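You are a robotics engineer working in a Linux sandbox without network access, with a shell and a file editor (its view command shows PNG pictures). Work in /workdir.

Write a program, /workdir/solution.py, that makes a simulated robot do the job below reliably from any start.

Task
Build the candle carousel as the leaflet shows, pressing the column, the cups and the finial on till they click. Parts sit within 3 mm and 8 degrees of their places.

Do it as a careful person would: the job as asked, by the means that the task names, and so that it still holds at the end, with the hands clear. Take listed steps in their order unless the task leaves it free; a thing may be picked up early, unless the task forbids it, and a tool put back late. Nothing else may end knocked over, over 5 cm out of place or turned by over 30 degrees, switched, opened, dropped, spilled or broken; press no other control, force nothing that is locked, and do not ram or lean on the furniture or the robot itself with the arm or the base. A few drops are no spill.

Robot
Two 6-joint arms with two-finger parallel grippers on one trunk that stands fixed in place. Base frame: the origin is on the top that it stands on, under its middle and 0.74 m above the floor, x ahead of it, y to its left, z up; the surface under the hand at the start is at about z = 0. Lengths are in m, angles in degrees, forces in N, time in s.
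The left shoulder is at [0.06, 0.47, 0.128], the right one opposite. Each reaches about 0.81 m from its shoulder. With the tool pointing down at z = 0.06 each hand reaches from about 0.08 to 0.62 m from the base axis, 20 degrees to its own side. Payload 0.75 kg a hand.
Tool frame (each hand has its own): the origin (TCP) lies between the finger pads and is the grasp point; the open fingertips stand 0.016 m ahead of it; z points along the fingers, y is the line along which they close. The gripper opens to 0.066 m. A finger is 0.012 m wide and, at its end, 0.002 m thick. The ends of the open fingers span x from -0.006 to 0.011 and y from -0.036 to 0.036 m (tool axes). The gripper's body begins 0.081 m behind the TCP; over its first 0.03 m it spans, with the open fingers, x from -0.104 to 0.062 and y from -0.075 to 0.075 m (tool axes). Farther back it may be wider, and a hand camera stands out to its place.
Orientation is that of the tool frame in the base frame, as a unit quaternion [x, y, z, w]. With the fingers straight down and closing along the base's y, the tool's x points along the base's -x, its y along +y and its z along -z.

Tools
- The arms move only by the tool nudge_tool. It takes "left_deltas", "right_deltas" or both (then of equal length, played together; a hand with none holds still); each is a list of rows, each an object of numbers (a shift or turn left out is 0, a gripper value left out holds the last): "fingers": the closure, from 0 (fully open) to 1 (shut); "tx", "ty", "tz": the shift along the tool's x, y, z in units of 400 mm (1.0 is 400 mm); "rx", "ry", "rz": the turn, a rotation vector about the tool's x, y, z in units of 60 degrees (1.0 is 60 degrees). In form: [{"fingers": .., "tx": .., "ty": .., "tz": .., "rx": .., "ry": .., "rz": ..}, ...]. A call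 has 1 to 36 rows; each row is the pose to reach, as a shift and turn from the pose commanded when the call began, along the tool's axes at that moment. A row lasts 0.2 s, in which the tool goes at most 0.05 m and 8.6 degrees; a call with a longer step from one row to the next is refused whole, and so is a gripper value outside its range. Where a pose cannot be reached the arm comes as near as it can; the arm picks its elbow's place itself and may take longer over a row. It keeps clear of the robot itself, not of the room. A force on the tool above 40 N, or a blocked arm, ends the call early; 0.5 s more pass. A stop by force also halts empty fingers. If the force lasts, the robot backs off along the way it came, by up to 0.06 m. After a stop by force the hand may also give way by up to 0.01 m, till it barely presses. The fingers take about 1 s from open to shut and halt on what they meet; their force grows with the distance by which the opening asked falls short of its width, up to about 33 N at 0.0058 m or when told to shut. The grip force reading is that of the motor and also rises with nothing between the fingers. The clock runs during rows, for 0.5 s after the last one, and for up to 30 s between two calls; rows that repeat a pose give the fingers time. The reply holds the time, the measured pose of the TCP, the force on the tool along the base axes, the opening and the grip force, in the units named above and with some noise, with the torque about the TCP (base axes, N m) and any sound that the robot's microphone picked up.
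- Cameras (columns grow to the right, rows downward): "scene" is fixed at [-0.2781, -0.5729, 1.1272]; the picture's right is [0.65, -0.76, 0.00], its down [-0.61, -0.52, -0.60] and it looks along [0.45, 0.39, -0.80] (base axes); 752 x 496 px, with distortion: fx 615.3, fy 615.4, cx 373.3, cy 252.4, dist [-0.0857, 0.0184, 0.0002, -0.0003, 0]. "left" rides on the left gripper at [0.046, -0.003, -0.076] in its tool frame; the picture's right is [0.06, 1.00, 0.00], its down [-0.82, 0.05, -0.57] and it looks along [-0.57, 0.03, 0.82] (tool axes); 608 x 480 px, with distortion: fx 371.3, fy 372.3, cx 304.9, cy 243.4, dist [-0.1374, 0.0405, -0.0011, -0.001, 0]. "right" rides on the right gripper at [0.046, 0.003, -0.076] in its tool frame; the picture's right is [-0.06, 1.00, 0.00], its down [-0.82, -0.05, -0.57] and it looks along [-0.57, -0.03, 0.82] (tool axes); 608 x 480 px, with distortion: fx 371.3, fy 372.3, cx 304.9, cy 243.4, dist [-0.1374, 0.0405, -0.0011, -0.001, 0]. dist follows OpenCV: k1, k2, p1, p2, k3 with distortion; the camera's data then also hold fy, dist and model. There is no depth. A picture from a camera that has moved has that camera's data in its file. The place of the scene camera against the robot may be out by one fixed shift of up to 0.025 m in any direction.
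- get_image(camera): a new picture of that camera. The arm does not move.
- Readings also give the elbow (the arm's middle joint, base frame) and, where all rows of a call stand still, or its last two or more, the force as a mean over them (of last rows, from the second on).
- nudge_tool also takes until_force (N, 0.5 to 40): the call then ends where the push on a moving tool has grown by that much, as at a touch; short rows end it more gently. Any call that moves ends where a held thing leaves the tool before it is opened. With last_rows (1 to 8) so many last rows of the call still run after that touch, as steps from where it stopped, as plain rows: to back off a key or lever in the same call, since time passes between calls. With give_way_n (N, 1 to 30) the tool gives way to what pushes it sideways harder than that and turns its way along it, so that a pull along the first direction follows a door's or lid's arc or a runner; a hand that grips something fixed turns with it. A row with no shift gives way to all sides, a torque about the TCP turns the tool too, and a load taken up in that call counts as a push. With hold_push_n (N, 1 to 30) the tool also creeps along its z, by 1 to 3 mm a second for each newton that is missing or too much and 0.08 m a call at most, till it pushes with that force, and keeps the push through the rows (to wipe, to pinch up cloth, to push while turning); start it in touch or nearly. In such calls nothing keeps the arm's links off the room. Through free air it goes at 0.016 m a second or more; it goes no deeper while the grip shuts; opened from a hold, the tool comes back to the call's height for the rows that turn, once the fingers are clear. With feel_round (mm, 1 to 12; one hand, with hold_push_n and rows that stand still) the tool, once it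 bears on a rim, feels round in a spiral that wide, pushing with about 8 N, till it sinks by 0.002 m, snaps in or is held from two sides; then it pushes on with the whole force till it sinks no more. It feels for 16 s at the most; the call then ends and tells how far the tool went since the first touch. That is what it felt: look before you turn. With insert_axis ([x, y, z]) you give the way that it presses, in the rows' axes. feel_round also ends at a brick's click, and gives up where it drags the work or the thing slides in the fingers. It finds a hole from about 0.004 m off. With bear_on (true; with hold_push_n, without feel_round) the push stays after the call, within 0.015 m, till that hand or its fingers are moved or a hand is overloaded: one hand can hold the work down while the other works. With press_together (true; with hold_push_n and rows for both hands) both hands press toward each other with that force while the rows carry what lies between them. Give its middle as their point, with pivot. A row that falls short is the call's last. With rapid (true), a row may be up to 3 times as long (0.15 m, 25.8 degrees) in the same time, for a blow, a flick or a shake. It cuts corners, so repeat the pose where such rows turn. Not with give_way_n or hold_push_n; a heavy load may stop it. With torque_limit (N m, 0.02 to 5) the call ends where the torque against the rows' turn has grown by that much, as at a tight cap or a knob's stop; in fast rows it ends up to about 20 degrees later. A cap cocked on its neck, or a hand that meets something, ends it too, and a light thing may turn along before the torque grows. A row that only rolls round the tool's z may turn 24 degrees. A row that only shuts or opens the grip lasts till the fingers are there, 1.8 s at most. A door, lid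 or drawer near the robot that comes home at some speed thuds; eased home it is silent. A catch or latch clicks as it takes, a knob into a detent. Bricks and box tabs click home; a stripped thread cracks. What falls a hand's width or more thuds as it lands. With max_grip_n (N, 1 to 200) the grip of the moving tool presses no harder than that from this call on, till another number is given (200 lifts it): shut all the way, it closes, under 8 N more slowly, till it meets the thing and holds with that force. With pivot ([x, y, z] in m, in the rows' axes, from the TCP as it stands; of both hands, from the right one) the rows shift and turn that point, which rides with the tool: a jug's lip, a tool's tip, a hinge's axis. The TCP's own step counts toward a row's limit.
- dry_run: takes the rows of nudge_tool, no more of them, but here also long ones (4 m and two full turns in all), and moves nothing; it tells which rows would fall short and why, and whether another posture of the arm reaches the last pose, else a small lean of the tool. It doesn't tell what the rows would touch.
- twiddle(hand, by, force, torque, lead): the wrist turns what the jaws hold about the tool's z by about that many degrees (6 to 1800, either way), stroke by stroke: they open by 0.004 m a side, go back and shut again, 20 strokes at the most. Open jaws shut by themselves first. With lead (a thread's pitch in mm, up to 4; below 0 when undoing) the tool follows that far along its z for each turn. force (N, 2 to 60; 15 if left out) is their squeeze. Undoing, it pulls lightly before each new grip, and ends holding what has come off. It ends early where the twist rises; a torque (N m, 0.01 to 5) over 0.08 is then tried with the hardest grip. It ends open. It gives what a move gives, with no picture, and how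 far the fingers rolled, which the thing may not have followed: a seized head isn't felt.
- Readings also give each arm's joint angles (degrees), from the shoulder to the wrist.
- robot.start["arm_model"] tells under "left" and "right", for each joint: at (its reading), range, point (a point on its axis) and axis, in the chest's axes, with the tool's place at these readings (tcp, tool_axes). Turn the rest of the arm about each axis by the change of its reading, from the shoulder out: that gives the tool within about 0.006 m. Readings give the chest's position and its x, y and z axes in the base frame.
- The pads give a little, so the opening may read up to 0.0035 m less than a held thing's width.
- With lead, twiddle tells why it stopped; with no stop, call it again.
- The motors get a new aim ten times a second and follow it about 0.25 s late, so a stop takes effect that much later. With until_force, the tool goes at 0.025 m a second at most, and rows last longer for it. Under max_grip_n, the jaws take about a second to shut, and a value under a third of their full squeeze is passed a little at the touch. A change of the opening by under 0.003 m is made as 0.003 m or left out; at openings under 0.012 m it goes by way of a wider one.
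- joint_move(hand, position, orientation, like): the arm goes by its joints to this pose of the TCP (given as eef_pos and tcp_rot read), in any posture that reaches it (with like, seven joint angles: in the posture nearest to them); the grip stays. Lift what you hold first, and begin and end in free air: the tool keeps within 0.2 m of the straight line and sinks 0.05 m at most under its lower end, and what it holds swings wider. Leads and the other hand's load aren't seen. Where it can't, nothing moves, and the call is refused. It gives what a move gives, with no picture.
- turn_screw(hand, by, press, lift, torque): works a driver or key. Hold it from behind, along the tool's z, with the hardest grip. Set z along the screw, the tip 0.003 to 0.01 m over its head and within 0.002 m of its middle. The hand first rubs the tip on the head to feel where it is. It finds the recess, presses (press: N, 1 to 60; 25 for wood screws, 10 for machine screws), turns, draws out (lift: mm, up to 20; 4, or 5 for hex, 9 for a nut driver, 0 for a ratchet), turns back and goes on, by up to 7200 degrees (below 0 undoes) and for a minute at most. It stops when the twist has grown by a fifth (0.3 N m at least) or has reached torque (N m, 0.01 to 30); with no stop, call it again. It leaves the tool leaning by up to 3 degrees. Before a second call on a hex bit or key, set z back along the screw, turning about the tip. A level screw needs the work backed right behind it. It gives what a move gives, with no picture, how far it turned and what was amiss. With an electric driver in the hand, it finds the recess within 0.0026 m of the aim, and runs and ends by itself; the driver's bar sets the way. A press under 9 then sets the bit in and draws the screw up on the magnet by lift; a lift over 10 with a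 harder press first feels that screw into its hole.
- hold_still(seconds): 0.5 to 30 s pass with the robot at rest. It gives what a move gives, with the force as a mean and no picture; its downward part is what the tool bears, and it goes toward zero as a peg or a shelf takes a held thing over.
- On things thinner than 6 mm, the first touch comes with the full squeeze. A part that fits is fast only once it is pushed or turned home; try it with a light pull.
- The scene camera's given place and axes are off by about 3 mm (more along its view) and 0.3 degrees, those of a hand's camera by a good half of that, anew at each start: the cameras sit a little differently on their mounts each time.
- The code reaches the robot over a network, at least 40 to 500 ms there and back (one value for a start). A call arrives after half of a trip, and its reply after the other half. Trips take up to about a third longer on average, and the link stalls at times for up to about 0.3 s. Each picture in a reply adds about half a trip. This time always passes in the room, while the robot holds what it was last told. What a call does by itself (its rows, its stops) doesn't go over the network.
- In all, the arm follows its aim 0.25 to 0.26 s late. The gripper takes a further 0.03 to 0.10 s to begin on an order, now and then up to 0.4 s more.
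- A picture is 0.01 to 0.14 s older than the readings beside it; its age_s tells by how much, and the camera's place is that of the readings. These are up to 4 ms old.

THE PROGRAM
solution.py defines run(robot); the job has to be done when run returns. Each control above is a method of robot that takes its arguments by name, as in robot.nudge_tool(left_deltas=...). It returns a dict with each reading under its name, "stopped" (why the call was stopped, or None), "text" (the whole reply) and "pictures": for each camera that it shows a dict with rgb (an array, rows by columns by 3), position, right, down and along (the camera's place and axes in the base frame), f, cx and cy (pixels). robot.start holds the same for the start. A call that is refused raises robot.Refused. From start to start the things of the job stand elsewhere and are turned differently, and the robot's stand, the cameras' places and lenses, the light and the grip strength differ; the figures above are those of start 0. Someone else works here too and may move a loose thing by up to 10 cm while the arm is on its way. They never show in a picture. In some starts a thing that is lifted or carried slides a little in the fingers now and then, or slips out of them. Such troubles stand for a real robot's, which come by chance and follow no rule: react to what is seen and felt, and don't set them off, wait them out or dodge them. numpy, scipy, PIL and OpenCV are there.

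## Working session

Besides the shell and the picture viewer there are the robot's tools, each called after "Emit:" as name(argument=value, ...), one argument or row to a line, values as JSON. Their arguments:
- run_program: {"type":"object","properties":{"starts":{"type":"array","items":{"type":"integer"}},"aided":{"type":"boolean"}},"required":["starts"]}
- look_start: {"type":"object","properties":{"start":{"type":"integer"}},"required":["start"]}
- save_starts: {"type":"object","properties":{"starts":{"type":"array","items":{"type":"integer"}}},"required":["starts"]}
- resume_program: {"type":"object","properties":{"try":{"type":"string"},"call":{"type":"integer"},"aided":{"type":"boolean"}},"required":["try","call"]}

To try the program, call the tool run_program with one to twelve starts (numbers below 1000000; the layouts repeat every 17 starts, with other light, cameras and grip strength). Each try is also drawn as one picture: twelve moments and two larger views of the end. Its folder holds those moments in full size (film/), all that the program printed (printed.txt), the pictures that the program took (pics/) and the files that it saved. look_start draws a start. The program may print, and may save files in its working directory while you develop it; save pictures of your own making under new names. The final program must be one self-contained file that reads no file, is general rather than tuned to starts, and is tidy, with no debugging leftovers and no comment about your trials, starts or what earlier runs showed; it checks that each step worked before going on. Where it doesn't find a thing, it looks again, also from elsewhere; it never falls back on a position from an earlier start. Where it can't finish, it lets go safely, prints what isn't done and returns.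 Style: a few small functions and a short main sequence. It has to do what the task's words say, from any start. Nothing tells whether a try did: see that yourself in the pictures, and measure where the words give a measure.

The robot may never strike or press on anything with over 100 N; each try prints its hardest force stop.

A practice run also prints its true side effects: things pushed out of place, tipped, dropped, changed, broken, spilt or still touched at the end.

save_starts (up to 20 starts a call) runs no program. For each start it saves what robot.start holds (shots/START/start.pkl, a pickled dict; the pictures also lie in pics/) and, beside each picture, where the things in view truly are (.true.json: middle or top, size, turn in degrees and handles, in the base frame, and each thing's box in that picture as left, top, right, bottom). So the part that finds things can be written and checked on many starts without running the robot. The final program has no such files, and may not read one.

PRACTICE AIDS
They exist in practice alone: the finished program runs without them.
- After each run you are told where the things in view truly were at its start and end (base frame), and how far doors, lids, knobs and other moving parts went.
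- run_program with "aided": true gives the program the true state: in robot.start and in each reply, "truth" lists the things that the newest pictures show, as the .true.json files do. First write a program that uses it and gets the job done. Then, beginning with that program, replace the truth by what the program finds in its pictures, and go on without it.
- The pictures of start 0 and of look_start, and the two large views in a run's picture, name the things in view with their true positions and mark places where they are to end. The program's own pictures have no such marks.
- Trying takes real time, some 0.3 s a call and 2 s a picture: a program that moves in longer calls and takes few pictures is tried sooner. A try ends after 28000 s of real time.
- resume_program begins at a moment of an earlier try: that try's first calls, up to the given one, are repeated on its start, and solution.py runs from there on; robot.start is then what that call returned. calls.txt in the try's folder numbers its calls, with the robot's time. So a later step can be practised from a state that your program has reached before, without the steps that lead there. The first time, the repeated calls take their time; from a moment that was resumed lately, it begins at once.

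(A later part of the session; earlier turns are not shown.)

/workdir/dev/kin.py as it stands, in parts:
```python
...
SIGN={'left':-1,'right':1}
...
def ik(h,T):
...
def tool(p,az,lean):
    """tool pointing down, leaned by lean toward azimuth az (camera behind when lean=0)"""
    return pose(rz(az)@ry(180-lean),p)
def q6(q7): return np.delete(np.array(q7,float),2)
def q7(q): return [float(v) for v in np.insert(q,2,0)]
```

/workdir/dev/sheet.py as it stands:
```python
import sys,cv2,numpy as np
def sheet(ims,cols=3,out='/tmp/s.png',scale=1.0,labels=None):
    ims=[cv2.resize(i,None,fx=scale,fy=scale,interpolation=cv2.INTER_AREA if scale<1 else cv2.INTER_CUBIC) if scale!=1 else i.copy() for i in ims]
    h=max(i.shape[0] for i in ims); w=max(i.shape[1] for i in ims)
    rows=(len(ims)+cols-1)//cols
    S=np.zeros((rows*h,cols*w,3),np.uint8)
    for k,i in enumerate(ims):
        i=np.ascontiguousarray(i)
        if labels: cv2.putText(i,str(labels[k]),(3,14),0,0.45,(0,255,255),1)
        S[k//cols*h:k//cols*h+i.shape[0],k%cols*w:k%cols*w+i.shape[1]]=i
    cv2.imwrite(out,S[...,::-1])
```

View /tmp/a.png

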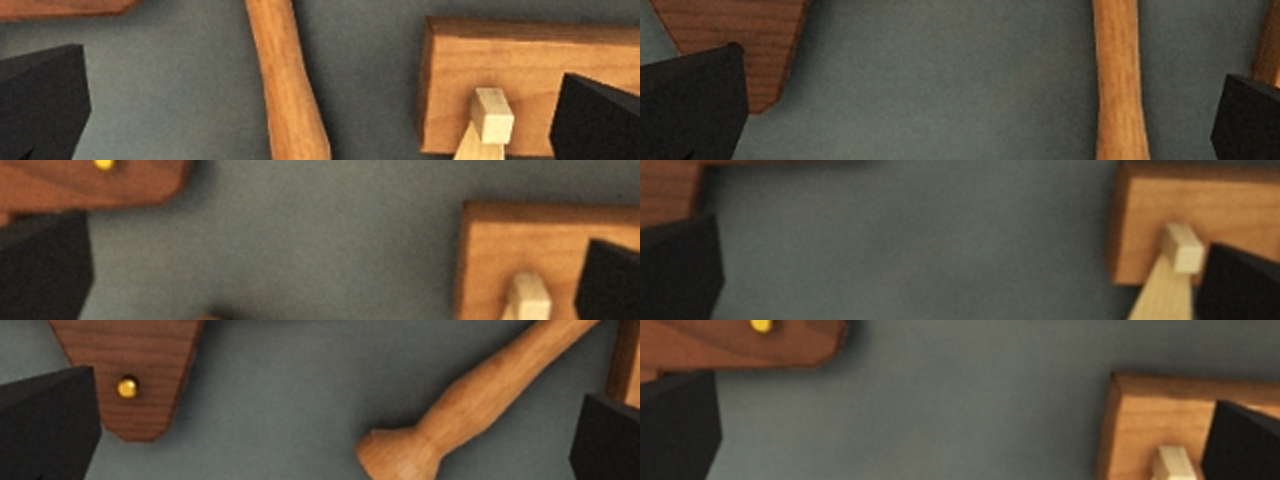

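```bash
cd /workdir; cat > dev/base1.py <<'E'
import pickle, cv2, time
def vec(R): return Rot.from_matrix(R).as_rotvec(degrees=True)
inv=np.linalg.inv
class W:
    def __init__(s,robot):
        s.r=robot; s.last=robot.start; s.log=[('start',robot.start,None)]
        s.cmd={h:s.pose(h) for h in SIGN}
    def pose(s,h):
        return pose(Rot.from_quat(s.last[h+'_tcp_rot']).as_matrix(),s.last[h+'_eef_pos'])
    def q(s,h): return q6(s.last[h+'_joint angles'])
    def report(s,h,tag):
        s.log.append((tag,s.last,dict(h=h,cmd=s.cmd[h].copy())))
        T=s.pose(h); C=s.cmd[h]
        extra=[l for l in s.last['text'].split('\n') if not l.startswith(('time','left_','right_','chest','left joints','right joints'))]
        print(tag,h[0],s.last['time'],'err',np.round((T-C)[:3,3]*1000,1),np.round(vec(T[:3,:3]@C[:3,:3].T),1),'F',s.last[h+'_wrist_force'],'o',s.last[h+'_opening'],s.last['stopped'] or '',extra or '')
    def rows(s,h,T,f=None,step=0.03,turn=7):
        D=inv(s.cmd[h])@T; d=D[:3,3]; w=vec(D[:3,:3])
        n=int(max(1,np.ceil(np.linalg.norm(d)/step),np.ceil(np.linalg.norm(w)/turn)))
        rows=[]
        for i in range(1,n+1):
            r=dict(zip(['tx','ty','tz','rx','ry','rz'],map(float,np.r_[d/0.4,w/60]*i/n)))
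            if f is not None: r['fingers']=f
            rows.append(r)
        return rows
    def move(s,h,T,f=None,step=0.03,tag='move',**kw):
        s.last=s.r.nudge_tool(**{h+'_deltas':s.rows(h,T,f,step)},**kw)
        s.cmd[h]=T.copy(); s.report(h,tag)
    def jmove(s,h,T,q=None):
        kw={} if q is None else dict(like=q7(q))
        try:
            s.last=s.r.joint_move(hand=h,position=[float(v) for v in T[:3,3]],orientation=[float(v) for v in Rot.from_matrix(T[:3,:3]).as_quat()],**kw)
        except s.r.Refused as e:
            print('refused',e); return False
        s.cmd[h]=T.copy(); s.report(h,'jmove'); return True
    def pic(s,c,tag=''):
        r=s.r.get_image(camera=c); s.log.append(('pic'+tag,r,dict(h=c,last={k:v for k,v in s.last.items() if k not in('pictures','truth','arm_model')}))); return r['pictures'][c]
    def save(s):
        pickle.dump(s.log,open('log.pkl','wb'))
E
cat > dev/e2.py <<'E'
def run(robot):
    w=W(robot); rng=np.random.default_rng(1)
    star=np.array([t['centre'] for t in robot.start['truth'] if t['name']=='star base'][0])-[0.01,0,0]
    try:
        for h in ['left','right']:
            o='right' if h=='left' else 'left'
            w.jmove(o,tool([0.30,-SIGN[o]*0.42,0.25],0,0))
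            poses=[]
            while len(poses)<26:
                az=rng.uniform(-180,180); lean=rng.uniform(-60,25); d=rng.uniform(0.10,0.2)
                T=tool([0,0,0],az,lean)
                look=T[:3,:3]@np.array([-0.57,0,0.82])
                T[:3,3]=star+np.r_[rng.normal(0,0.012,2),0]-look*d+T[:3,:3]@np.array([-0.82,0,-0.57])*0.04
                if T[2,3]<0.12 or T[0,3]-0.15*T[0,2]>0.46 or T[0,3]>0.47 or T[0,3]<0.2: continue
                sols=[q for q in ik(h,T) if q[2]>25 and abs(q[3])<100 and abs(q[5])<168 and 15<q[4]<120]
                if sols: poses.append((T,sols[0]))
            poses.sort(key=lambda a:a[1][5])
            for i,(T,q) in enumerate(poses):
                if w.jmove(h,T,q): w.pic(h)
                if i==13:
                    for d in [(8,0,0),(-8,0,0),(0,8,0),(0,-8,0),(0,0,8),(0,0,-8)]:
                        w.move(h,pose(p=np.array(d)*0.002)@T,step=0.01); w.move(h,T,step=0.01); w.pic(h,'hyst')
    finally:
        w.save()
E
cat dev/kin.py dev/base1.py dev/e2.py > solution.py
```

```text
(no output)
```

Emit:
run_program(
  starts=[1,2],
  aided=true,
)

```text
start 1: the program ran to its end; ended at 121 s after 142 calls; force stops 0; side effects: none; picture: runs/003_start1/film.png
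truly, at the start (base frame, m): star base middle [0.337, 0.008, 0.03], turned -90.0 degrees; carousel candle middle [0.303, 0.371, 0.059], turned -90.0 degrees; carousel candle middle [0.303, 0.327, 0.059], turned -90.0 degrees; carousel candle middle [0.303, 0.283, 0.059], turned -90.0 degrees; carousel candle middle [0.303, 0.239, 0.059], turned -90.0 degrees; carousel candle middle [0.303, 0.195, 0.059], turned -90.0 degrees; fan hub middle [0.468, -0.127, 0.033], turned -90.0 degrees; fan vane middle [0.443, 0.37, 0.041], turned 0.0 degrees; fan vane middle [0.443, 0.308, 0.041], turned 0.0 degrees; fan vane middle [0.443, 0.246, 0.041], turned 0.0 degrees; fan vane middle [0.443, -0.23, 0.041], turned 0.0 degrees; fan vane middle [0.443, -0.292, 0.041], turned 0.0 degrees; fan vane middle [0.443, -0.354, 0.041], turned 0.0 degrees; centre column middle [0.43, 0.163, 0.027], turned -169.0 degrees; candle cup middle [0.176, -0.21, 0.015], turned 82.0 degrees; candle cup middle [0.34, -0.145, 0.027], turned -49.0 degrees
truly, at the end (base frame, m): star base middle [0.337, 0.008, 0.03], turned -90.0 degrees; carousel candle middle [0.303, 0.371, 0.059], turned -90.0 degrees; carousel candle middle [0.303, 0.327, 0.059], turned -90.0 degrees; carousel candle middle [0.303, 0.283, 0.059], turned -90.0 degrees; carousel candle middle [0.303, 0.239, 0.059], turned -90.0 degrees; carousel candle middle [0.303, 0.195, 0.059], turned -90.0 degrees; fan hub middle [0.468, -0.127, 0.033], turned -90.0 degrees; fan vane middle [0.443, 0.37, 0.041], turned 0.0 degrees; fan vane middle [0.443, 0.308, 0.041], turned 0.0 degrees; fan vane middle [0.443, 0.246, 0.041], turned 0.0 degrees; fan vane middle [0.443, -0.23, 0.041], turned 0.0 degrees; fan vane middle [0.443, -0.292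, 0.041], turned 0.0 degrees; fan vane middle [0.443, -0.354, 0.041], turned 0.0 degrees; centre column middle [0.43, 0.163, 0.027], turned -169.0 degrees; candle cup middle [0.176, -0.21, 0.015], turned 82.0 degrees; candle cup middle [0.34, -0.145, 0.027], turned -49.0 degrees
0.2] o 0.066  
jmove r 79.2 err [ -2.   -1.1 -10.3] [-1.3  0.6  0.5] F [-4.8, -5.1, -1.8] o 0.066  
jmove r 81.1 err [ -0.1   1.6 -20.2] [-2.1  0.8 -0.1] F [1.1, 5.8, 0.4] o 0.066  
jmove r 82.2 err [ -1.9  -1.8 -10. ] [-1.6  0.3  0.8] F [-0.8, -7.3, 0.0] o 0.066  
jmove r 84.1 err [  0.8   1.  -16.5] [-1.8  0.9  0.4] F [4.5, 4.7, 1.9] o 0.066  
jmove r 85.3 err [-3.4 -3.2 -9.9] [-1.3  1.1  0.1] F [-2.7, -4.3, -1.4] o 0.066  
jmove r 87.0 err [ -2.1   1.3 -13.4] [-1.6  1.1  1.2] F [2.9, 3.7, -0.2] o 0.066  
move r 88.2 err [ -5.4  -2.1 -10. ] [-1.   0.8  0.1] F [-2.7, -2.7, -1.4] o 0.066  
move r 89.3 err [  1.5  -0.9 -13.4] [-1.4  1.1  0.1] F [3.5, 3.0, 0.6] o 0.066  
move r 90.5 err [  1.9  -1.  -11.9] [-1.3  1.1  0.1] F [2.8, 2.9, 0.4] o 0.066  
move r 91.5 err [-4.7 -3.3 -9.3] [-1.1  0.9  0.1] F [-3.1, -3.4, -1.1] o 0.066  
move r 92.6 err [-1.  -5.4 -9.2] [-1.1  0.9 -0. ] F [-1.6, -3.6, -1.2] o 0.066  
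move r 93.7 err [ -2.5   0.6 -13.6] [-1.4  1.   0.2] F [2.8, 4.3, 1.0] o 0.066  
move r 94.9 err [ -2.5   0.6 -12.5] [-1.3  1.1  0.3] F [2.1, 2.9, 0.4] o 0.066  
move r 95.9 err [-1.7 -5.9 -9.5] [-1.   0.8 -0. ] F [-2.6, -2.2, -0.9] o 0.066  
move r 97.1 err [ -0.9  -4.8 -14.1] [-1.5  1.2 -0.1] F [-0.6, -1.4, -2.0] o 0.066  
move r 98.1 err [ 1.4 -3.2 -3.5] [-0.7  0.4 -0.5] F [0.8, 0.1, 2.0] o 0.066  
move r 99.3 err [ 1.7 -2.4 -3.5] [-0.5  0.4 -0.4] F [0.9, -0.3, 1.9] o 0.066  
move r 100.3 err [ -1.7  -4.7 -16.5] [-1.6  1.4  0.1] F [-0.9, -1.1, -1.8] o 0.066  
jmove r 102.0 err [-0.8 -3.9 -9.2] [-1.2  0.9  0.2] F [-2.6, -5.6, -1.3] o 0.066  
jmove r 103.3 err [  0.9  -1.2 -16.4] [-1.7  1.2 -0. ] F [3.0, 4.7, 0.5] o 0.066  
jmove r 104.5 err [-0.8 -4.9 -9.8] [-1.3  0.8  0. ] F [-1.2, -2.8, -0.1] o 0.066  
jmove r 106.0 err [  1.2  -1.4 -13.2] [-1.6  0.8 -0.2] F [1.5, 4.6, 0.6] o 0.066  
jmove r 108.3 err [ -3.6  -1.9 -11. ] [-1.1  0.5  0.6] F [-3.8, -2.9, -0.4] o 0.066  
jmove r 109.4 err [-1.8 -2.7 -9.4] [-0.9  0.9 -0. ] F [-4.2, -4.1, 0.5] o 0.066  
jmove r 110.7 err [ -2.2  -2.7 -10.3] [-0.9  1.   0.4] F [-2.9, -4.8, -1.4] o 0.066  
jmove r 112.3 err [ -1.5  -1.6 -11. ] [-0.9  1.1  0.2] F [-2.9, -7.1, -3.1] o 0.066  
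jmove r 114.8 err [ -1.6   1.9 -11.6] [-1.3  0.6  0.7] F [2.8, 3.3, 0.7] o 0.066  
jmove r 116.7 err [  0.5  -4.1 -11.3] [-0.9  0.6 -0.2] F [-3.1, -5.2, -1.7] o 0.066  
jmove r 118.4 err [  1.4  -2.5 -11.2] [-1.1  0.7  0.2] F [-4.2, -6.1, -2.3] o 0.066  
jmove r 120.3 err [  3.   -0.9 -18. ] [-1.8  0.8  0.4] F [2.9, 4.4, 0.7] o 0.066

start 2: the program ran to its end; ended at 128 s after 142 calls; force stops 0; side effects: none; picture: runs/003_start2/film.png
truly, at the start (base frame, m): star base middle [0.337, -0.042, 0.03], turned -90.0 degrees; carousel candle middle [0.303, 0.321, 0.059], turned -90.0 degrees; carousel candle middle [0.303, 0.277, 0.059], turned -90.0 degrees; carousel candle middle [0.303, 0.233, 0.059], turned -90.0 degrees; carousel candle middle [0.303, 0.189, 0.059], turned -90.0 degrees; carousel candle middle [0.303, 0.145, 0.059], turned -90.0 degrees; fan hub middle [0.468, -0.177, 0.033], turned -90.0 degrees; fan vane middle [0.443, 0.32, 0.041], turned 0.0 degrees; fan vane middle [0.443, 0.258, 0.041], turned 0.0 degrees; fan vane middle [0.443, 0.196, 0.041], turned 0.0 degrees; fan vane middle [0.443, -0.28, 0.041], turned 0.0 degrees; fan vane middle [0.443, -0.342, 0.041], turned 0.0 degrees; fan vane middle [0.443, -0.404, 0.041], turned 0.0 degrees; centre column middle [0.481, 0.14, 0.027], turned 65.0 degrees; candle cup middle [0.267, -0.249, 0.027], turned 56.0 degrees; candle cup middle [0.346, -0.205, 0.027], turned -139.0 degrees
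truly, at the end (base frame, m): star base middle [0.337, -0.042, 0.03], turned -90.0 degrees; carousel candle middle [0.303, 0.189, 0.059], turned -90.0 degrees; carousel candle middle [0.303, 0.145, 0.059], turned -90.0 degrees; fan hub middle [0.468, -0.177, 0.033], turned -90.0 degrees; fan vane middle [0.443, 0.32, 0.041], turned 0.0 degrees; fan vane middle [0.443, 0.258, 0.041], turned 0.0 degrees; fan vane middle [0.443, 0.196, 0.041], turned 0.0 degrees; fan vane middle [0.443, -0.28, 0.041], turned 0.0 degrees; fan vane middle [0.443, -0.342, 0.041], turned 0.0 degrees; fan vane middle [0.443, -0.404, 0.041], turned 0.0 degrees; centre column middle [0.481, 0.14, 0.027], turned 65.0 degrees; candle cup middle [0.267, -0.249, 0.027], turned 56.0 degrees; candle cup middle [0.346, -0.205, 0.027], turned -139.0 degrees; candle cup middle [0.19, -0.185, 0.015], turned 67.0 degrees; candle cup middle [0.315, -0.43, 0.027], turned -113.0 degrees; candle cup middle [0.182, -0.264, 0.015], turned -132.0 degrees
83.0 err [-3.4 -1.8 -8.7] [-1.3  0.1  0.6] F [-0.6, -4.2, 0.0] o 0.0659  
jmove r 84.5 err [ 0.  -2.6 -9.6] [-1.4  0.3  0.2] F [-1.8, -7.0, -0.7] o 0.0659  
jmove r 86.3 err [  0.3   0.1 -13. ] [-1.4  1.2  0.5] F [3.7, 3.3, 0.9] o 0.0659  
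jmove r 88.5 err [-1.5 -1.3 -9.2] [-1.2  1.2  0.1] F [-3.9, -7.3, -1.4] o 0.0659  
jmove r 91.0 err [ -1.4   1.  -10.5] [-1.3  1.   0.7] F [2.6, 3.6, 0.3] o 0.0659  
jmove r 92.9 err [-1.5 -4.5 -8.9] [-1.1  0.8  0.2] F [-3.2, -3.9, -1.7] o 0.0659  
move r 94.2 err [-4.8 -2.5 -9.6] [-1.1  0.8  0. ] F [-2.3, -4.0, -1.4] o 0.0659  
move r 95.2 err [  0.9  -1.4 -15.5] [-1.6  1.2  0. ] F [2.8, 5.6, 0.1] o 0.0659  
move r 96.5 err [  1.4  -1.6 -14.7] [-1.7  1.1  0. ] F [2.9, 4.2, 0.4] o 0.0659  
move r 97.6 err [-3.2 -3.2 -8.8] [-1.2  0.8 -0.1] F [-3.1, -3.9, -1.2] o 0.0659  
move r 98.9 err [-0.8 -4.6 -9.3] [-1.2  0.8 -0.1] F [-2.2, -3.8, -1.8] o 0.0659  
move r 100.0 err [ -3.1   1.5 -14.3] [-1.7  1.1  0. ] F [2.3, 4.9, 0.7] o 0.0659  
move r 101.2 err [ -2.5   1.1 -13.8] [-1.6  1.   0. ] F [3.3, 4.9, -0.2] o 0.0659  
move r 102.3 err [-0.4 -5.4 -8.4] [-1.2  0.8 -0.1] F [-2.0, -3.8, -0.6] o 0.0659  
move r 103.6 err [  0.   -4.8 -12.1] [-1.4  1.  -0.1] F [-1.5, -2.8, -1.0] o 0.0659  
move r 104.9 err [ 1.2 -2.1 -3.3] [-0.5  0.3 -0.1] F [0.0, 0.0, 2.0] o 0.0659  
move r 106.2 err [ 1.1 -2.  -3.5] [-0.5  0.3 -0.1] F [0.0, 0.3, 1.9] o 0.0659  
move r 107.3 err [ -0.4  -4.1 -13.6] [-1.5  1.  -0.1] F [-0.9, -2.3, -0.4] o 0.0659  
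jmove r 108.6 err [  0.9  -0.9 -13.3] [-1.5  0.9 -0.2] F [2.8, 4.0, 0.3] o 0.0659  
jmove r 110.0 err [-1.2 -5.1 -9.4] [-1.4  0.8  0.1] F [-1.9, -4.5, -0.1] o 0.0659  
jmove r 112.3 err [-2.2 -0.5 -9. ] [-1.3  0.4  0.2] F [-5.2, -6.6, -2.4] o 0.0659  
jmove r 114.4 err [ -1.3   0.  -15. ] [-1.2  0.8  0.7] F [3.9, 2.9, -1.3] o 0.0659  
jmove r 116.6 err [ 0.2 -1.1 -9.3] [-1.1  0.8  0.1] F [-4.3, -6.3, -2.4] o 0.0659  
jmove r 118.7 err [ -0.5   0.  -16.6] [-1.8  1.1  0.9] F [4.4, 3.9, -0.3] o 0.0659  
jmove r 120.3 err [ -0.2  -1.8 -10. ] [-1.1  0.8  0.1] F [-2.9, -5.4, -2.7] o 0.0659  
jmove r 121.9 err [ -1.8  -1.7 -10. ] [-1.2  1.   0.5] F [-3.1, -7.7, -2.5] o 0.0659  
jmove r 123.2 err [  1.6  -0.3 -20.2] [-2.1  0.6  0.1] F [4.0, 7.6, 1.9] o 0.0659  
jmove r 125.2 err [  0.    0.7 -15.7] [-1.9  0.9  0.4] F [3.3, 4.0, 0.8] o 0.0659  
jmove r 126.6 err [ -1.   -3.1 -10.5] [-0.9  0.9 -0. ] F [-3.1, -4.6, -2.2] o 0.0659  
jmove r 128.2 err [-0.3 -1.9 -9.8] [-1.   0.9  0.3] F [-2.9, -6.5, -2.4] o 0.0659
```

```bash
cd /workdir; cat > dev/dat.py <<'E'
import pickle,cv2,numpy as np,glob
from kin import *
from sheet import sheet
inv=np.linalg.inv
def vec(R): return Rot.from_matrix(R).as_rotvec(degrees=True)
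def campose(p):
    R=np.array([p['right'],p['down'],p['along']]).T
    u,_,vt=np.linalg.svd(R); return pose(u@vt,p['position'])
def K(p): return np.array([[p['f'],0,p['cx']],[0,p['fy'],p['cy']],[0,0,1]])
def proj(p,C,X):
    X=(np.asarray(X,float)-C[:3,3])@C[:3,:3]; x=X[...,0]/X[...,2]; y=X[...,1]/X[...,2]
    k1,k2,p1,p2,k3=p['dist']; r2=x*x+y*y; g=1+k1*r2+k2*r2*r2
    return np.stack([p['f']*(x*g+2*p1*x*y+p2*(r2+2*x*x))+p['cx'],p['fy']*(y*g+p1*(r2+2*y*y)+2*p2*x*y)+p['cy']],-1)
def rays(p,C,uv):
    n=cv2.undistortPointsIter(np.asarray(uv,float).reshape(-1,1,2),K(p),np.array(p['dist'],float),None,None,(3,30,1e-9)).reshape(-1,2)
    d=np.c_[n,np.ones(len(n))]@C[:3,:3].T; return d/np.linalg.norm(d,axis=1)[:,None]
def onplane(p,C,uv,z):
    d=rays(p,C,uv); return C[:3,3]+d*((z-C[2,3])/d[:,2])[:,None]
def load(run):
    L=pickle.load(open(glob.glob(f'/workdir/runs/{run}*/log.pkl')[0],'rb')); out=[]
    for t,r,m in L:
        if t.startswith('pic'):
            p=r['pictures'][m['h']]; p['tag']=t; p['h']=m['h']; p['last']=m['last']; p['truth']=r.get('truth'); out.append(p)
    return L,out
E
cd dev; python3 - <<'E'
from dat import *
L,P=load('003_start1')
sheet([P[i]['rgb'] for i in [0,7,13,26,34,45]],3,'/tmp/a.png',0.75)
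E
```

```text
(no output)
```

View /tmp/a.png

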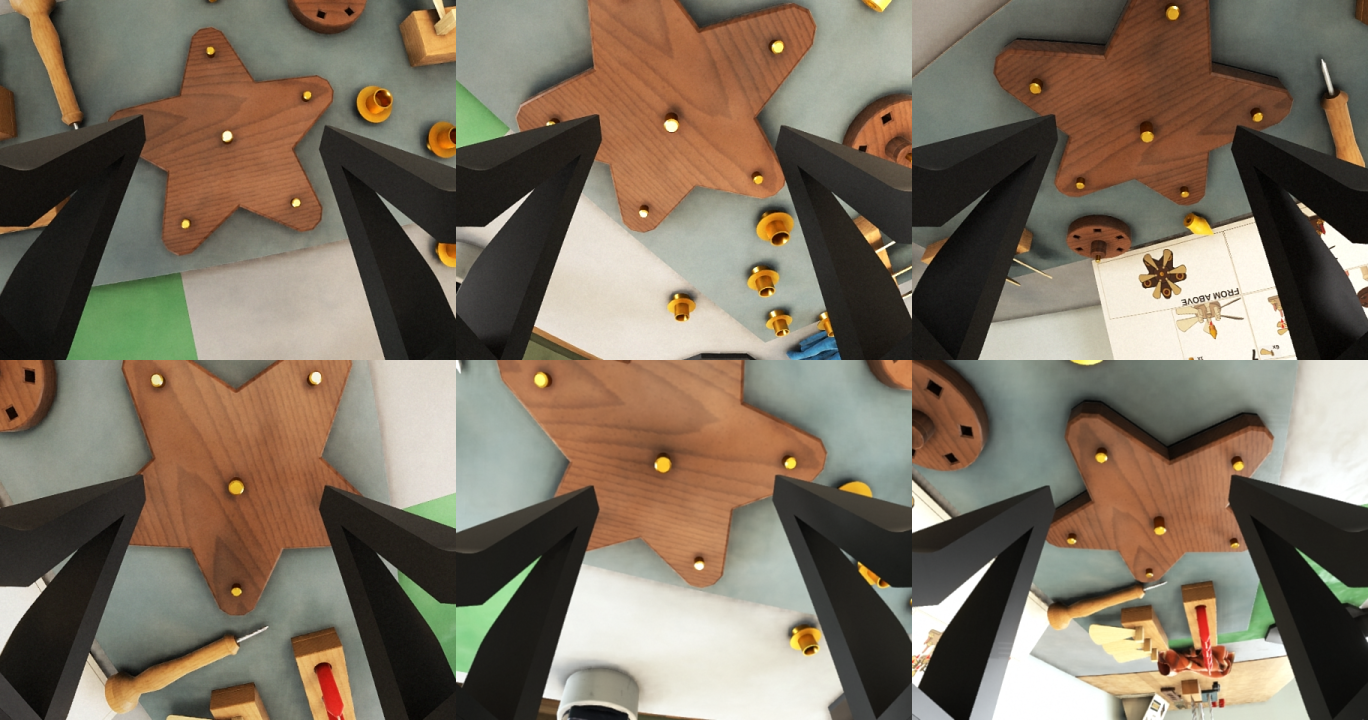

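```bash
cd /workdir/dev; python3 - <<'E'
from dat import *
L,P=load('003_start1')
L0=pickle.load(open('../runs/002_start0/log.pkl','rb'))
Q=[list(r['pictures'].values())[0] for t,r in L0 if t.startswith('pic')]
sheet([P[13]['rgb'][30:150,90:270],P[45]['rgb'][40:160,190:370],Q[12]['rgb'][60:180,428:608][::-1,::-1],P[7]['rgb'][0:120,330:510],P[45]['rgb'][170:290,240:420],Q[12]['rgb'][0:120,170:350][::-1,::-1]],2,'/tmp/a.png',3.5)
E
```

```text
(no output)
```

View /tmp/a.png

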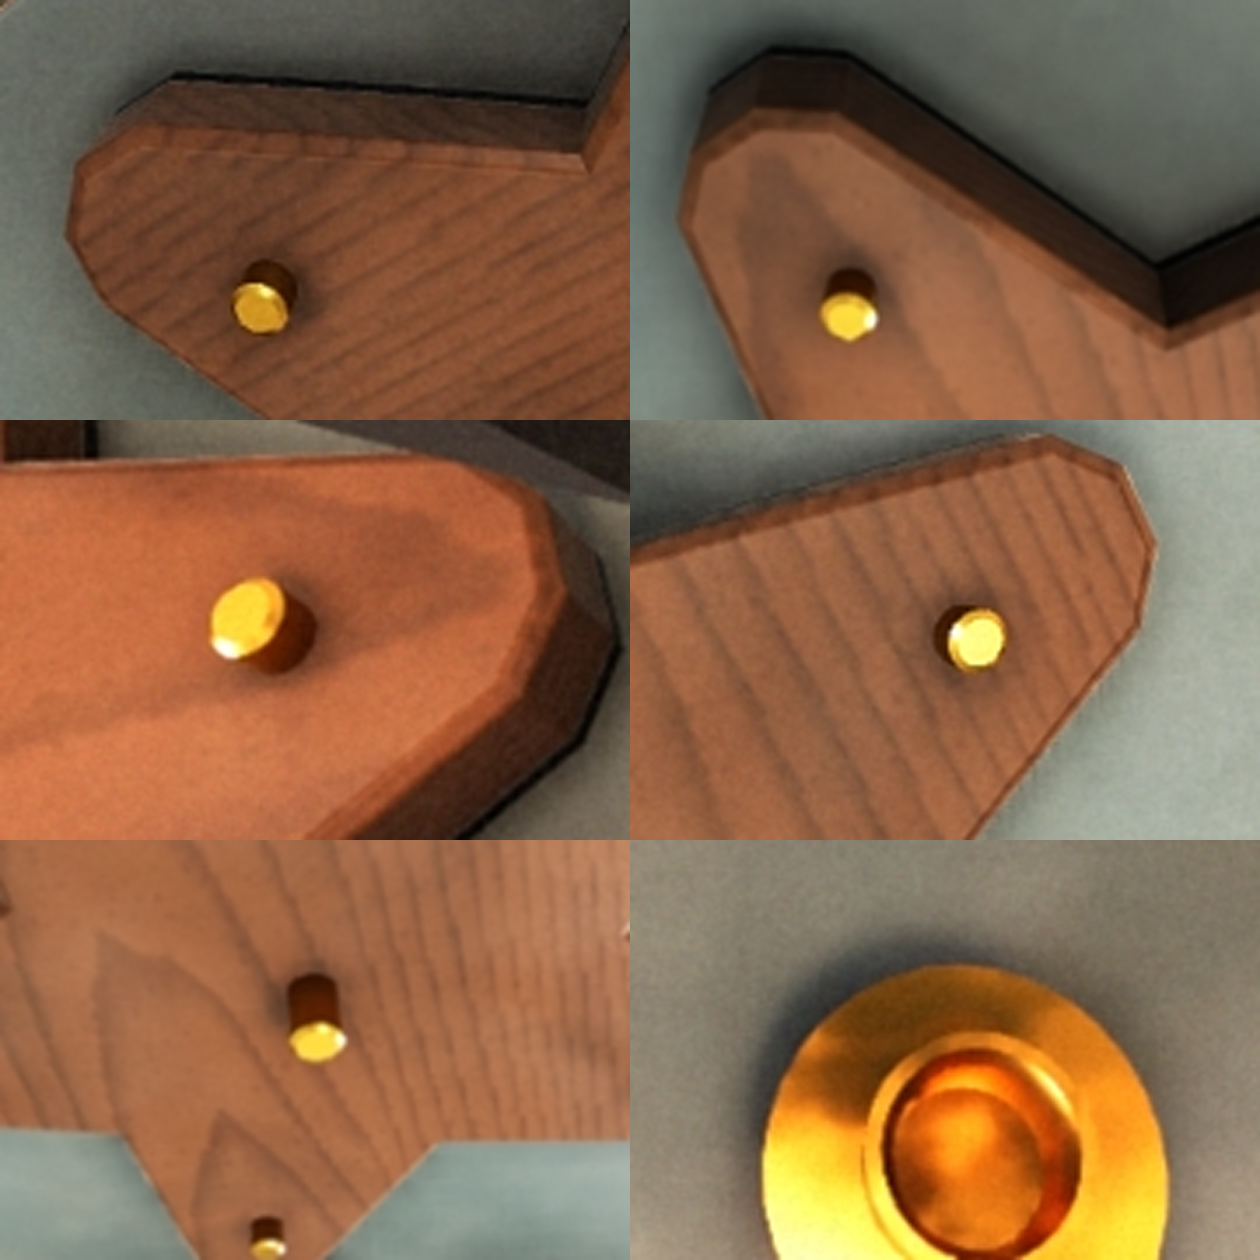

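```bash
cd /workdir/dev; cat > cal1.py <<'E'
from dat import *
from scipy.optimize import least_squares
def pins3(c,r=0.082,z=0.040,zc=0.048):
    a=np.radians(72*np.arange(5)); return np.r_[[[c[0],c[1],zc]],np.c_[c[0]+r*np.cos(a),c[1]+r*np.sin(a),np.full(5,z)]]
def blobs(rgb):
    f=rgb.astype(np.float32); g=f[...,1]
    th=g-cv2.medianBlur(rgb[...,1].copy(),51)
    m=((th>45)&(f[...,0]>f[...,2])).astype(np.uint8)
    n,lab,st,ce=cv2.connectedComponentsWithStats(m); out=[]
    for i in range(1,n):
        x,y,w,h,a=st[i]
        if a<25 or a>700 or max(w,h)>32 or a<0.55*w*h or x==0 or y==0 or x+w==608 or y+h==480: continue
        ring=cv2.dilate((lab==i).astype(np.uint8),np.ones((13,13)))-cv2.dilate((lab==i).astype(np.uint8),np.ones((7,7)))
        px=f[ring>0]; 
        if np.mean(px[:,0]>1.25*px[:,1])<0.9: continue
        out.append(ce[i])
    return np.array(out).reshape(-1,2)
def perturb(C,x): return C@pose(Rot.from_rotvec(x[3:]).as_matrix(),x[:3])
def match(p,X):
    C=campose(p); uv=proj(p,C,X); B=blobs(p['rgb']); best=(0,0,None)
    for i in range(6):
        for b in B:
            s=b-uv[i]
            if np.linalg.norm(s)>70: continue
            d=np.linalg.norm(uv[:,None]+s-B[None],axis=2); ok=d.min(1)<22
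            sc=(ok.sum(),-d.min(1)[ok].sum())
            if sc>best[:2]: best=(*sc,(np.where(ok)[0],B[d.argmin(1)[ok]]))
    return best[2]
if __name__=='__main__':
    obs=[]
    for run,cy in [('003_start1',0.008),('003_start2',-0.042)]:
        L,P=load(run)
        for p in P:
            m=match(p,pins3([0.327,cy]))
            if m is not None and len(m[0])>=4: obs.append((p,cy,*m))
    print(len(obs),[len(o[2]) for o in obs])
    def solve(g,o):
        p,cy,idx,uv=o; X=pins3([0.327,cy],*g)[idx]; C=campose(p)
        r=least_squares(lambda x:np.r_[(proj(p,perturb(C,x),X)-uv).ravel(),x[:3]/0.05,x[3:]/0.3],np.zeros(6),x_scale=[.01]*3+[.05]*3)
        return r
    r=least_squares(lambda g:np.concatenate([solve(g,o).fun for o in obs[::2]]),[0.082,0.04],x_scale=0.001,diff_step=1e-3)
    print(r.x,np.std(r.fun))
    for o in obs[::5]:
        s=solve(r.x,o); p=o[0]; C=campose(p); C2=perturb(C,s.x)
        print(p['h'],p['tag'],len(o[2]),np.round(np.std(s.fun[:-6]),2),np.round((C2-C)[:3,3]*1000,1),np.round(vec(C2[:3,:3]@C[:3,:3].T),1),np.round(np.degrees(s.x[3:]),1),p['last'][p['h']+'_joint angles'])
E
python3 cal1.py
```

```text
116 [5, 5, 4, 5, 4, 5, 4, 4, 6, 6, 5, 4, 6, 6, 6, 6, 6, 6, 5, 5, 5, 4, 5, 6, 4, 5, 6, 5, 5, 4, 5, 4, 5, 5, 5, 6, 5, 5, 4, 6, 4, 5, 5, 4, 4, 4, 4, 6, 4, 5, 4, 5, 6, 4, 4, 5, 5, 6, 4, 5, 4, 4, 5, 6, 5, 5, 5, 5, 5, 5, 5, 5, 5, 5, 5, 5, 5, 4, 5, 4, 4, 4, 4, 4, 5, 5, 6, 5, 5, 5, 4, 5, 5, 5, 5, 5, 4, 5, 5, 5, 5, 5, 5, 5, 5, 4, 5, 4, 5, 4, 6, 5, 5, 5, 5, 4]
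[0.08274651 0.04207257] 0.12845851958854332
left pic 5 0.15 [-16.1 -12.7   4.6] [-1.  -4.2 -3.9] [4.3 0.4 3.9] [73.9, 17.0, 0.0, 81.6, -33.6, 69.7, -107.4]
left pic 5 0.13 [-16.4 -12.1   4.2] [-1.1 -2.9 -4.6] [2.6 2.7 4. ] [86.1, 35.9, 0.0, 68.9, -49.3, 85.3, -77.9]
left pic 5 0.16 [ -8.5 -11.1  -0.9] [-0.1 -4.8 -2.2] [-0.2  2.4  4.7] [57.0, 23.1, 0.0, 76.2, 2.8, 78.4, -35.8]
left pichyst 6 0.18 [ -6.6 -11.1  -3. ] [-1.  -4.2 -2.6] [-4.3 -1.2  2.4] [66.3, 18.0, 0.0, 81.4, -6.7, 74.0, 40.1]
left pic 5 0.12 [ -8.1 -11.3  -1.7] [-1.2 -3.9 -2.9] [-4.  -2.8  1.1] [72.7, 23.9, 0.0, 75.9, -14.5, 76.3, 68.9]
left pic 5 0.13 [-9.5 -7.8 -0.6] [-0.7 -4.7 -1.3] [ 1.  -4.8 -0.5] [58.0, 30.6, 0.0, 60.2, 7.5, 78.5, 148.3]
right pic 5 0.12 [-0.4 -3.6  1.9] [-3.1 -0.2 -0.1] [1.3 2.3 1.5] [58.3, 45.4, 0.0, 29.2, -4.8, 105.7, -104.9]
right pic 6 0.19 [-0.3 -2.3  3. ] [-3.2 -0.1  0.4] [2.2 2.  1.1] [52.0, 41.8, 0.0, 39.8, 2.0, 99.6, -87.8]
right pichyst 4 0.16 [ 3.5 -1.3  0.8] [-3.   0.4  2. ] [ 3.   1.3 -1.4] [50.1, 7.3, 0.0, 99.0, 11.8, 56.3, -32.0]
right pichyst 4 0.2 [ 3.6 -1.8 -1.4] [-2.4  0.5  1.8] [ 2.6  1.3 -1.1] [50.1, 6.7, 0.0, 100.4, 11.8, 55.9, -32.1]
right pic 4 0.11 [-3.4 -0.  -1.6] [-2.7 -0.   3.1] [-2.4 -1.9 -2.7] [39.9, 29.1, 0.0, 76.3, 42.8, 78.3, 81.7]
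right pic 5 0.16 [ 1.1 -1.9 -4.8] [-3. -0.  2.] [-2.9  0.9 -1.8] [57.1, 16.8, 0.0, 84.6, 14.3, 50.6, 152.4]
left pic 4 0.08 [ 1.  -1.1 -4.9] [ 0.8  3.4 -3.1] [-3.3 -0.5  3.3] [86.3, 47.0, 0.0, 47.0, -49.4, 91.7, -85.7]
left pic 5 0.12 [-2.7 -5.4 -0.3] [-3.4 -0.4 -2. ] [-3.3 -1.8  1. ] [58.2, 17.1, 0.0, 85.5, 6.9, 63.3, -24.8]
left pichyst 5 0.13 [-1.2 -1.  -0.8] [-3.5  1.7 -3.3] [-1.  -4.9  0.9] [64.2, 45.6, 0.0, 37.5, 0.6, 101.6, 21.3]
left pichyst 5 0.11 [-0.6 -0.7 -0.1] [-3.6  2.  -3.2] [-0.8 -5.1  0.7] [64.6, 45.4, 0.0, 38.7, 0.8, 101.2, 22.0]
left pic 4 0.18 [-2.2 -0.8  2.2] [-1.4  2.6 -3.1] [ 2.7 -3.2  0.9] [77.9, 38.2, 0.0, 58.0, -20.3, 83.8, 83.8]
left pic 5 0.12 [-5.1  1.   4.5] [-3.6  0.4 -3. ] [ 3.5 -1.1  2.9] [59.2, 43.5, 0.0, 38.5, 9.1, 88.4, 140.9]
right pic 4 0.11 [-6.9 -0.   0.7] [ 2.3 -0.1 -2.5] [-1.  -3.2  0. ] [45.6, 40.9, 0.0, 48.5, 12.9, 96.4, -108.7]
right pic 5 0.05 [-4.7  0.8 -3.4] [ 2.5  0.6 -1.4] [-2.5 -0.3  1.3] [64.0, 46.6, 0.0, 34.2, -11.5, 113.8, -43.6]
right pichyst 5 0.21 [-4.6  4.4 -0.4] [ 2.4  0.7 -2.5] [-0.8  0.5  3.4] [57.2, 22.5, 0.0, 77.5, -0.6, 80.2, 18.8]
right pic 4 0.06 [-4.5  4.3 -0.5] [ 2.8  1.  -2.3] [0.1 0.3 3.7] [64.3, 15.9, 0.0, 88.8, -9.8, 66.8, 44.6]
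right pic 6 0.1 [-1.9  0.9  1.8] [ 2.4  1.  -2.2] [ 2.6 -0.2  2.2] [56.4, 30.7, 0.0, 49.2, 12.6, 97.5, 108.3]
right pic 4 0.06 [-3.3  0.8  0.9] [ 2.4  0.6 -1.8] [ 2.4 -1.7  0.9] [62.5, 42.0, 0.0, 40.4, -1.5, 101.8, 149.9]
```

```bash
cd /workdir/dev; cat > cal2.py <<'E'
from cal1 import *
import sys
def mount(L,h):
    Ms=[]
    s=L[0][1]; T=pose(Rot.from_quat(s[h+'_tcp_rot']).as_matrix(),s[h+'_eef_pos'])
    return inv(T)@campose(s['pictures'][h])
def gravity(h,q):
    T,pts,ax=fk(h,q,True)
    ms=[((pts[1]+pts[2])/2,0.8,2),((pts[2]+pts[3])/2,0.8,3),(T[:3,3]-T[:3,2]*0.11-T[:3,0]*0.02,0.8,6)]
    tau=np.zeros(6)
    for c,m,n in ms:
        for j in range(n): tau[j]+=ax[j]@np.cross(c-pts[j],[0,0,-9.81*m])
    return tau
G=(0.0827,0.0421)
def data(run,cy,h):
    L,P=load(run); M=mount(L,h); obs=[]; prev=None; hist=[]
    k=0; dirs=np.zeros(6)
    for t,r,m in L:
        if t in('move','jmove') and m['h']==h:
            q=q6(r[h+'_joint angles'])
            if prev is not None: dirs=np.clip(dirs+(q-prev)/0.3,-1,1)
            prev=q; F=r[h+'_wrist_force']
        if t.startswith('pic') and m['h']==h:
            p=r['pictures'][h]; mm=match(p,pins3([0.327,cy],*G))
            if mm is None or len(mm[0])<3: continue
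            T=campose(p)@inv(M); q=min(ik(h,T),key=lambda s:np.abs(s-prev).sum())
            obs.append(dict(p=p,q=q,idx=mm[0],uv=mm[1],tau=gravity(h,q),dirs=dirs.copy(),tag=t))
    return M,obs
def model(h,M,o,par):
    q=o['q']+par['off']+par['comp']*o['tau']+par['bg']*np.tanh(o['tau']/0.05)+par['bd']*o['dirs']+par['gain']*(o['q']-[55,30,60,0,85,0])/57+par['sin']*np.sin(np.radians(o['q']))+par['cos']*np.cos(np.radians(o['q']))
    T=fk(h,q); B=pose(Rot.from_rotvec(par['brot'],degrees=True).as_matrix(),par['bpos']/1000); S=pose(p=SHOULDER[h])
    return S@B@inv(S)@T@pose(Rot.from_rotvec(par['trot'],degrees=True).as_matrix(),par['tpos']/1000)@M
SZ=dict(off=6,comp=6,bg=6,bd=6,gain=6,sin=6,cos=6,brot=3,bpos=3,trot=3,tpos=3)
def fit(h,M,obs,cy,use):
    X=pins3([0.327,cy],*G)
    def unpack(x):
        par={k:np.zeros(n) for k,n in SZ.items()}; i=0
        for k in use: par[k]=x[i:i+SZ[k]]; i+=SZ[k]
        return par
    def res(x):
        par=unpack(x); return np.r_[np.concatenate([(proj(o['p'],model(h,M,o,par),X[o['idx']])-o['uv']).ravel() for o in obs]),x*0.1]
    r=least_squares(res,np.zeros(sum(SZ[k] for k in use))); par=unpack(r.x)
    print(use,'rms',np.round(np.std(r.fun[:-len(r.x)]),2))
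    return par
if __name__=='__main__':
  np.set_printoptions(precision=2,suppress=True,linewidth=200)
  for run,cy in [('003_start1',0.008),('003_start2',-0.042)]:
    for h in ['left','right']:
        M,obs=data(run,cy,h); print(run,h,len(obs))
        for use in [['off','tpos'],['off','tpos','trot','bpos','brot'],['off','tpos','bpos','comp'],['off','tpos','bpos','comp','bg'],['off','tpos','bpos','comp','bd'],['off','tpos','bpos','comp','gain'],['off','tpos','bpos','comp','sin','cos'],['off','tpos','trot','bpos','brot','comp','bg','bd','gain']]:
            par=fit(h,M,obs,cy,use)
        print({k:par[k] for k in use})
E
python3 cal2.py
```

```text
003_start1 left 31
['off', 'tpos'] rms 1.06
['off', 'tpos', 'trot', 'bpos', 'brot'] rms 0.53
['off', 'tpos', 'bpos', 'comp'] rms 0.51
['off', 'tpos', 'bpos', 'comp', 'bg'] rms 0.49
['off', 'tpos', 'bpos', 'comp', 'bd'] rms 0.49
['off', 'tpos', 'bpos', 'comp', 'gain'] rms 0.41
['off', 'tpos', 'bpos', 'comp', 'sin', 'cos'] rms 0.4
['off', 'tpos', 'trot', 'bpos', 'brot', 'comp', 'bg', 'bd', 'gain'] rms 0.37
{'off': array([ 0.75,  0.38,  0.31, -3.68, -3.18, -0.09]), 'tpos': array([-1.34, -1.71,  0.11]), 'trot': array([-0.  ,  0.22,  0.09]), 'bpos': array([-8.32, -0.79,  2.43]), 'brot': array([-0.77, -0.5 , -0.75]), 'comp': array([-0.  ,  0.08, -0.18,  0.45,  0.19,  0.02]), 'bg': array([-0.  ,  0.38,  0.31, -0.02,  0.02,  0.54]), 'bd': array([ 0.  , -0.  , -0.  , -0.01,  0.  , -0.01]), 'gain': array([-0.61, -0.9 , -0.37, -0.31, -0.11,  0.05])}
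003_start1 right 32
['off', 'tpos'] rms 1.24
['off', 'tpos', 'trot', 'bpos', 'brot'] rms 0.54
['off', 'tpos', 'bpos', 'comp'] rms 0.53
['off', 'tpos', 'bpos', 'comp', 'bg'] rms 0.52
['off', 'tpos', 'bpos', 'comp', 'bd'] rms 0.48
['off', 'tpos', 'bpos', 'comp', 'gain'] rms 0.47
['off', 'tpos', 'bpos', 'comp', 'sin', 'cos'] rms 0.44
['off', 'tpos', 'trot', 'bpos', 'brot', 'comp', 'bg', 'bd', 'gain'] rms 0.38
{'off': array([ 0.28,  0.17,  0.76, -2.06,  2.65, -0.09]), 'tpos': array([-1.37,  0.32,  1.07]), 'trot': array([ 0.06, -0.13, -0.09]), 'bpos': array([6.37, 2.34, 0.23]), 'brot': array([0.52, 0.07, 0.28]), 'comp': array([-0.  , -0.03, -0.37,  0.77,  1.1 , -0.02]), 'bg': array([ 0.  ,  0.17,  0.76, -0.01, -0.06,  0.  ]), 'bd': array([-0.  , -0.01, -0.  , -0.02,  0.02, -0.05]), 'gain': array([-0.23, -0.27, -0.38,  0.14, -0.03, -0.01])}
003_start2 left 32
['off', 'tpos'] rms 2.71
['off', 'tpos', 'trot', 'bpos', 'brot'] rms 1.93
['off', 'tpos', 'bpos', 'comp'] rms 1.95
['off', 'tpos', 'bpos', 'comp', 'bg'] rms 1.93
['off', 'tpos', 'bpos', 'comp', 'bd'] rms 1.91
['off', 'tpos', 'bpos', 'comp', 'gain'] rms 1.92
['off', 'tpos', 'bpos', 'comp', 'sin', 'cos'] rms 1.9
['off', 'tpos', 'trot', 'bpos', 'brot', 'comp', 'bg', 'bd', 'gain'] rms 1.84
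{'off': array([-0.16,  2.41, -1.95,  2.46, -1.92, -1.76]), 'tpos': array([-2.  , -1.2 ,  3.68]), 'trot': array([-0.14,  0.09,  1.76]), 'bpos': array([-6.38,  6.97,  5.26]), 'brot': array([-0.96,  0.17,  0.16]), 'comp': array([ 0.  , -0.4 ,  0.7 , -0.3 , -1.49, -0.05]), 'bg': array([ 0.  ,  2.43, -1.93,  0.02,  0.17, -1.33]), 'bd': array([-0.  ,  0.05,  0.13, -0.  ,  0.06,  0.05]), 'gain': array([-0.43,  1.43, -0.04, -0.15, -0.07, -0.03])}
003_start2 right 31
['off', 'tpos'] rms 1.3
['off', 'tpos', 'trot', 'bpos', 'brot'] rms 0.54
['off', 'tpos', 'bpos', 'comp'] rms 0.55
['off', 'tpos', 'bpos', 'comp', 'bg'] rms 0.55
['off', 'tpos', 'bpos', 'comp', 'bd'] rms 0.53
['off', 'tpos', 'bpos', 'comp', 'gain'] rms 0.44
['off', 'tpos', 'bpos', 'comp', 'sin', 'cos'] rms 0.42
['off', 'tpos', 'trot', 'bpos', 'brot', 'comp', 'bg', 'bd', 'gain'] rms 0.4
{'off': array([-0.32,  1.71, -0.44,  2.02, -2.19,  0.73]), 'tpos': array([-1.43, -0.16,  0.84]), 'trot': array([0.03, 0.01, 0.74]), 'bpos': array([-8.55, -1.86,  4.03]), 'brot': array([ 1.15, -1.01, -0.32]), 'comp': array([ 0.  , -0.21,  0.26,  0.78,  0.53,  0.03]), 'bg': array([ 0.  ,  1.72, -0.44, -0.02, -0.01,  0.35]), 'bd': array([-0.  ,  0.01, -0.  , -0.02, -0.01, -0.03]), 'gain': array([-0.55,  0.52, -0.31, -0.01,  0.1 ,  0.01])}
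```

```bash
cd /workdir; sed -i "s/        print(tag,h\[0\]/        say(tag,h[0]/; s/print('refused',e)/say('refused',e)/" dev/base1.py; cat >> dev/base1.py <<'E'
def say(*a):
    open('say.txt','a').write(' '.join(map(str,a))+'\n')
def view(target,az,lean,d,off=0.035):
    T=tool([0,0,0],az,lean)
    T[:3,3]=np.array(target)-T[:3,:3]@np.array([-0.57,0,0.82])*d+T[:3,:3]@np.array([-0.82,0,-0.57])*off
    return T
def safe(T,zmin=0.11):
    pts=np.array([[x,y,z,1] for x,y,z in [(0,.036,.016),(0,-.036,.016),(.065,.04,-.08),(.065,-.04,-.08),(-.11,.04,-.08),(-.11,-.04,-.08),(-.11,0,-.14),(0,.075,-.08),(0,-.075,-.08),(0,0,-.25)]])@T.T
    return pts[:,2].min()>zmin and np.all(pts[:,0]<0.52+0.3*pts[:,2]) and pts[:,0].min()>0.1
E
cat > dev/e3.py <<'E'
def run(robot):
    w=W(robot); rng=np.random.default_rng(2)
    tr=robot.start['truth']
    star=np.array([t['centre'] for t in tr if t['name']=='star base'][0])-[0.01,0,0]
    def shots(h,target,n,dr,tag,zmin=0.11,lr=(-100,30),off=0.035):
        poses=[]
        for k in range(20000):
            if len(poses)>=n: break
            T=view(target,rng.uniform(-180,180),rng.uniform(*lr),rng.uniform(*dr),off)
            if not safe(T,zmin): continue
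            sols=[q for q in ik(h,T) if q[2]>25 and abs(q[3])<120 and abs(q[5])<168 and 8<q[4]<120]
            if sols: poses.append((T,sols[0]))
        poses.sort(key=lambda a:a[1][5])
        for T,q in poses:
            if zmin<0.11:
                w.move(h,pose(p=[0,0,0.07])@w.cmd[h])
                if not w.jmove(h,pose(p=[0,0,0.07])@T): continue
                w.move(h,T); w.pic(h,tag)
            elif w.jmove(h,T,q): w.pic(h,tag)
        w.move(h,pose(p=[0,0,0.05])@w.cmd[h])
    try:
        for h in ['left','right']:
            o='right' if h=='left' else 'left'
            w.jmove(o,tool([0.30,-SIGN[o]*0.45,0.25],0,0))
            shots(h,star,30,(0.1,0.3),'star',0.14)
            if h=='left':
                shots(h,[0.394,0.115,0.03],4,(0.1,0.13),'column',0.11,(-50,0))
                shots(h,[0.49,0.03,0.02],5,(0.04,0.07),'finial',0.07,(-40,30))
                shots(h,[0.303,0.233,0.06],5,(0.08,0.14),'candle',0.115,(-70,40))
            else:
                shots(h,[0.468,-0.177,0.03],5,(0.06,0.1),'hub',0.085,(-40,40))
                shots(h,[0.43,-0.342,0.04],7,(0.07,0.14),'vane',0.085,(-60,40))
                shots(h,[0.166,-0.192,0.015],5,(0.04,0.08),'cup',0.06,(-40,40))
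    finally:
        w.save()
E
cat dev/kin.py dev/base1.py dev/e3.py > solution.py
```

```text
(no output)
```

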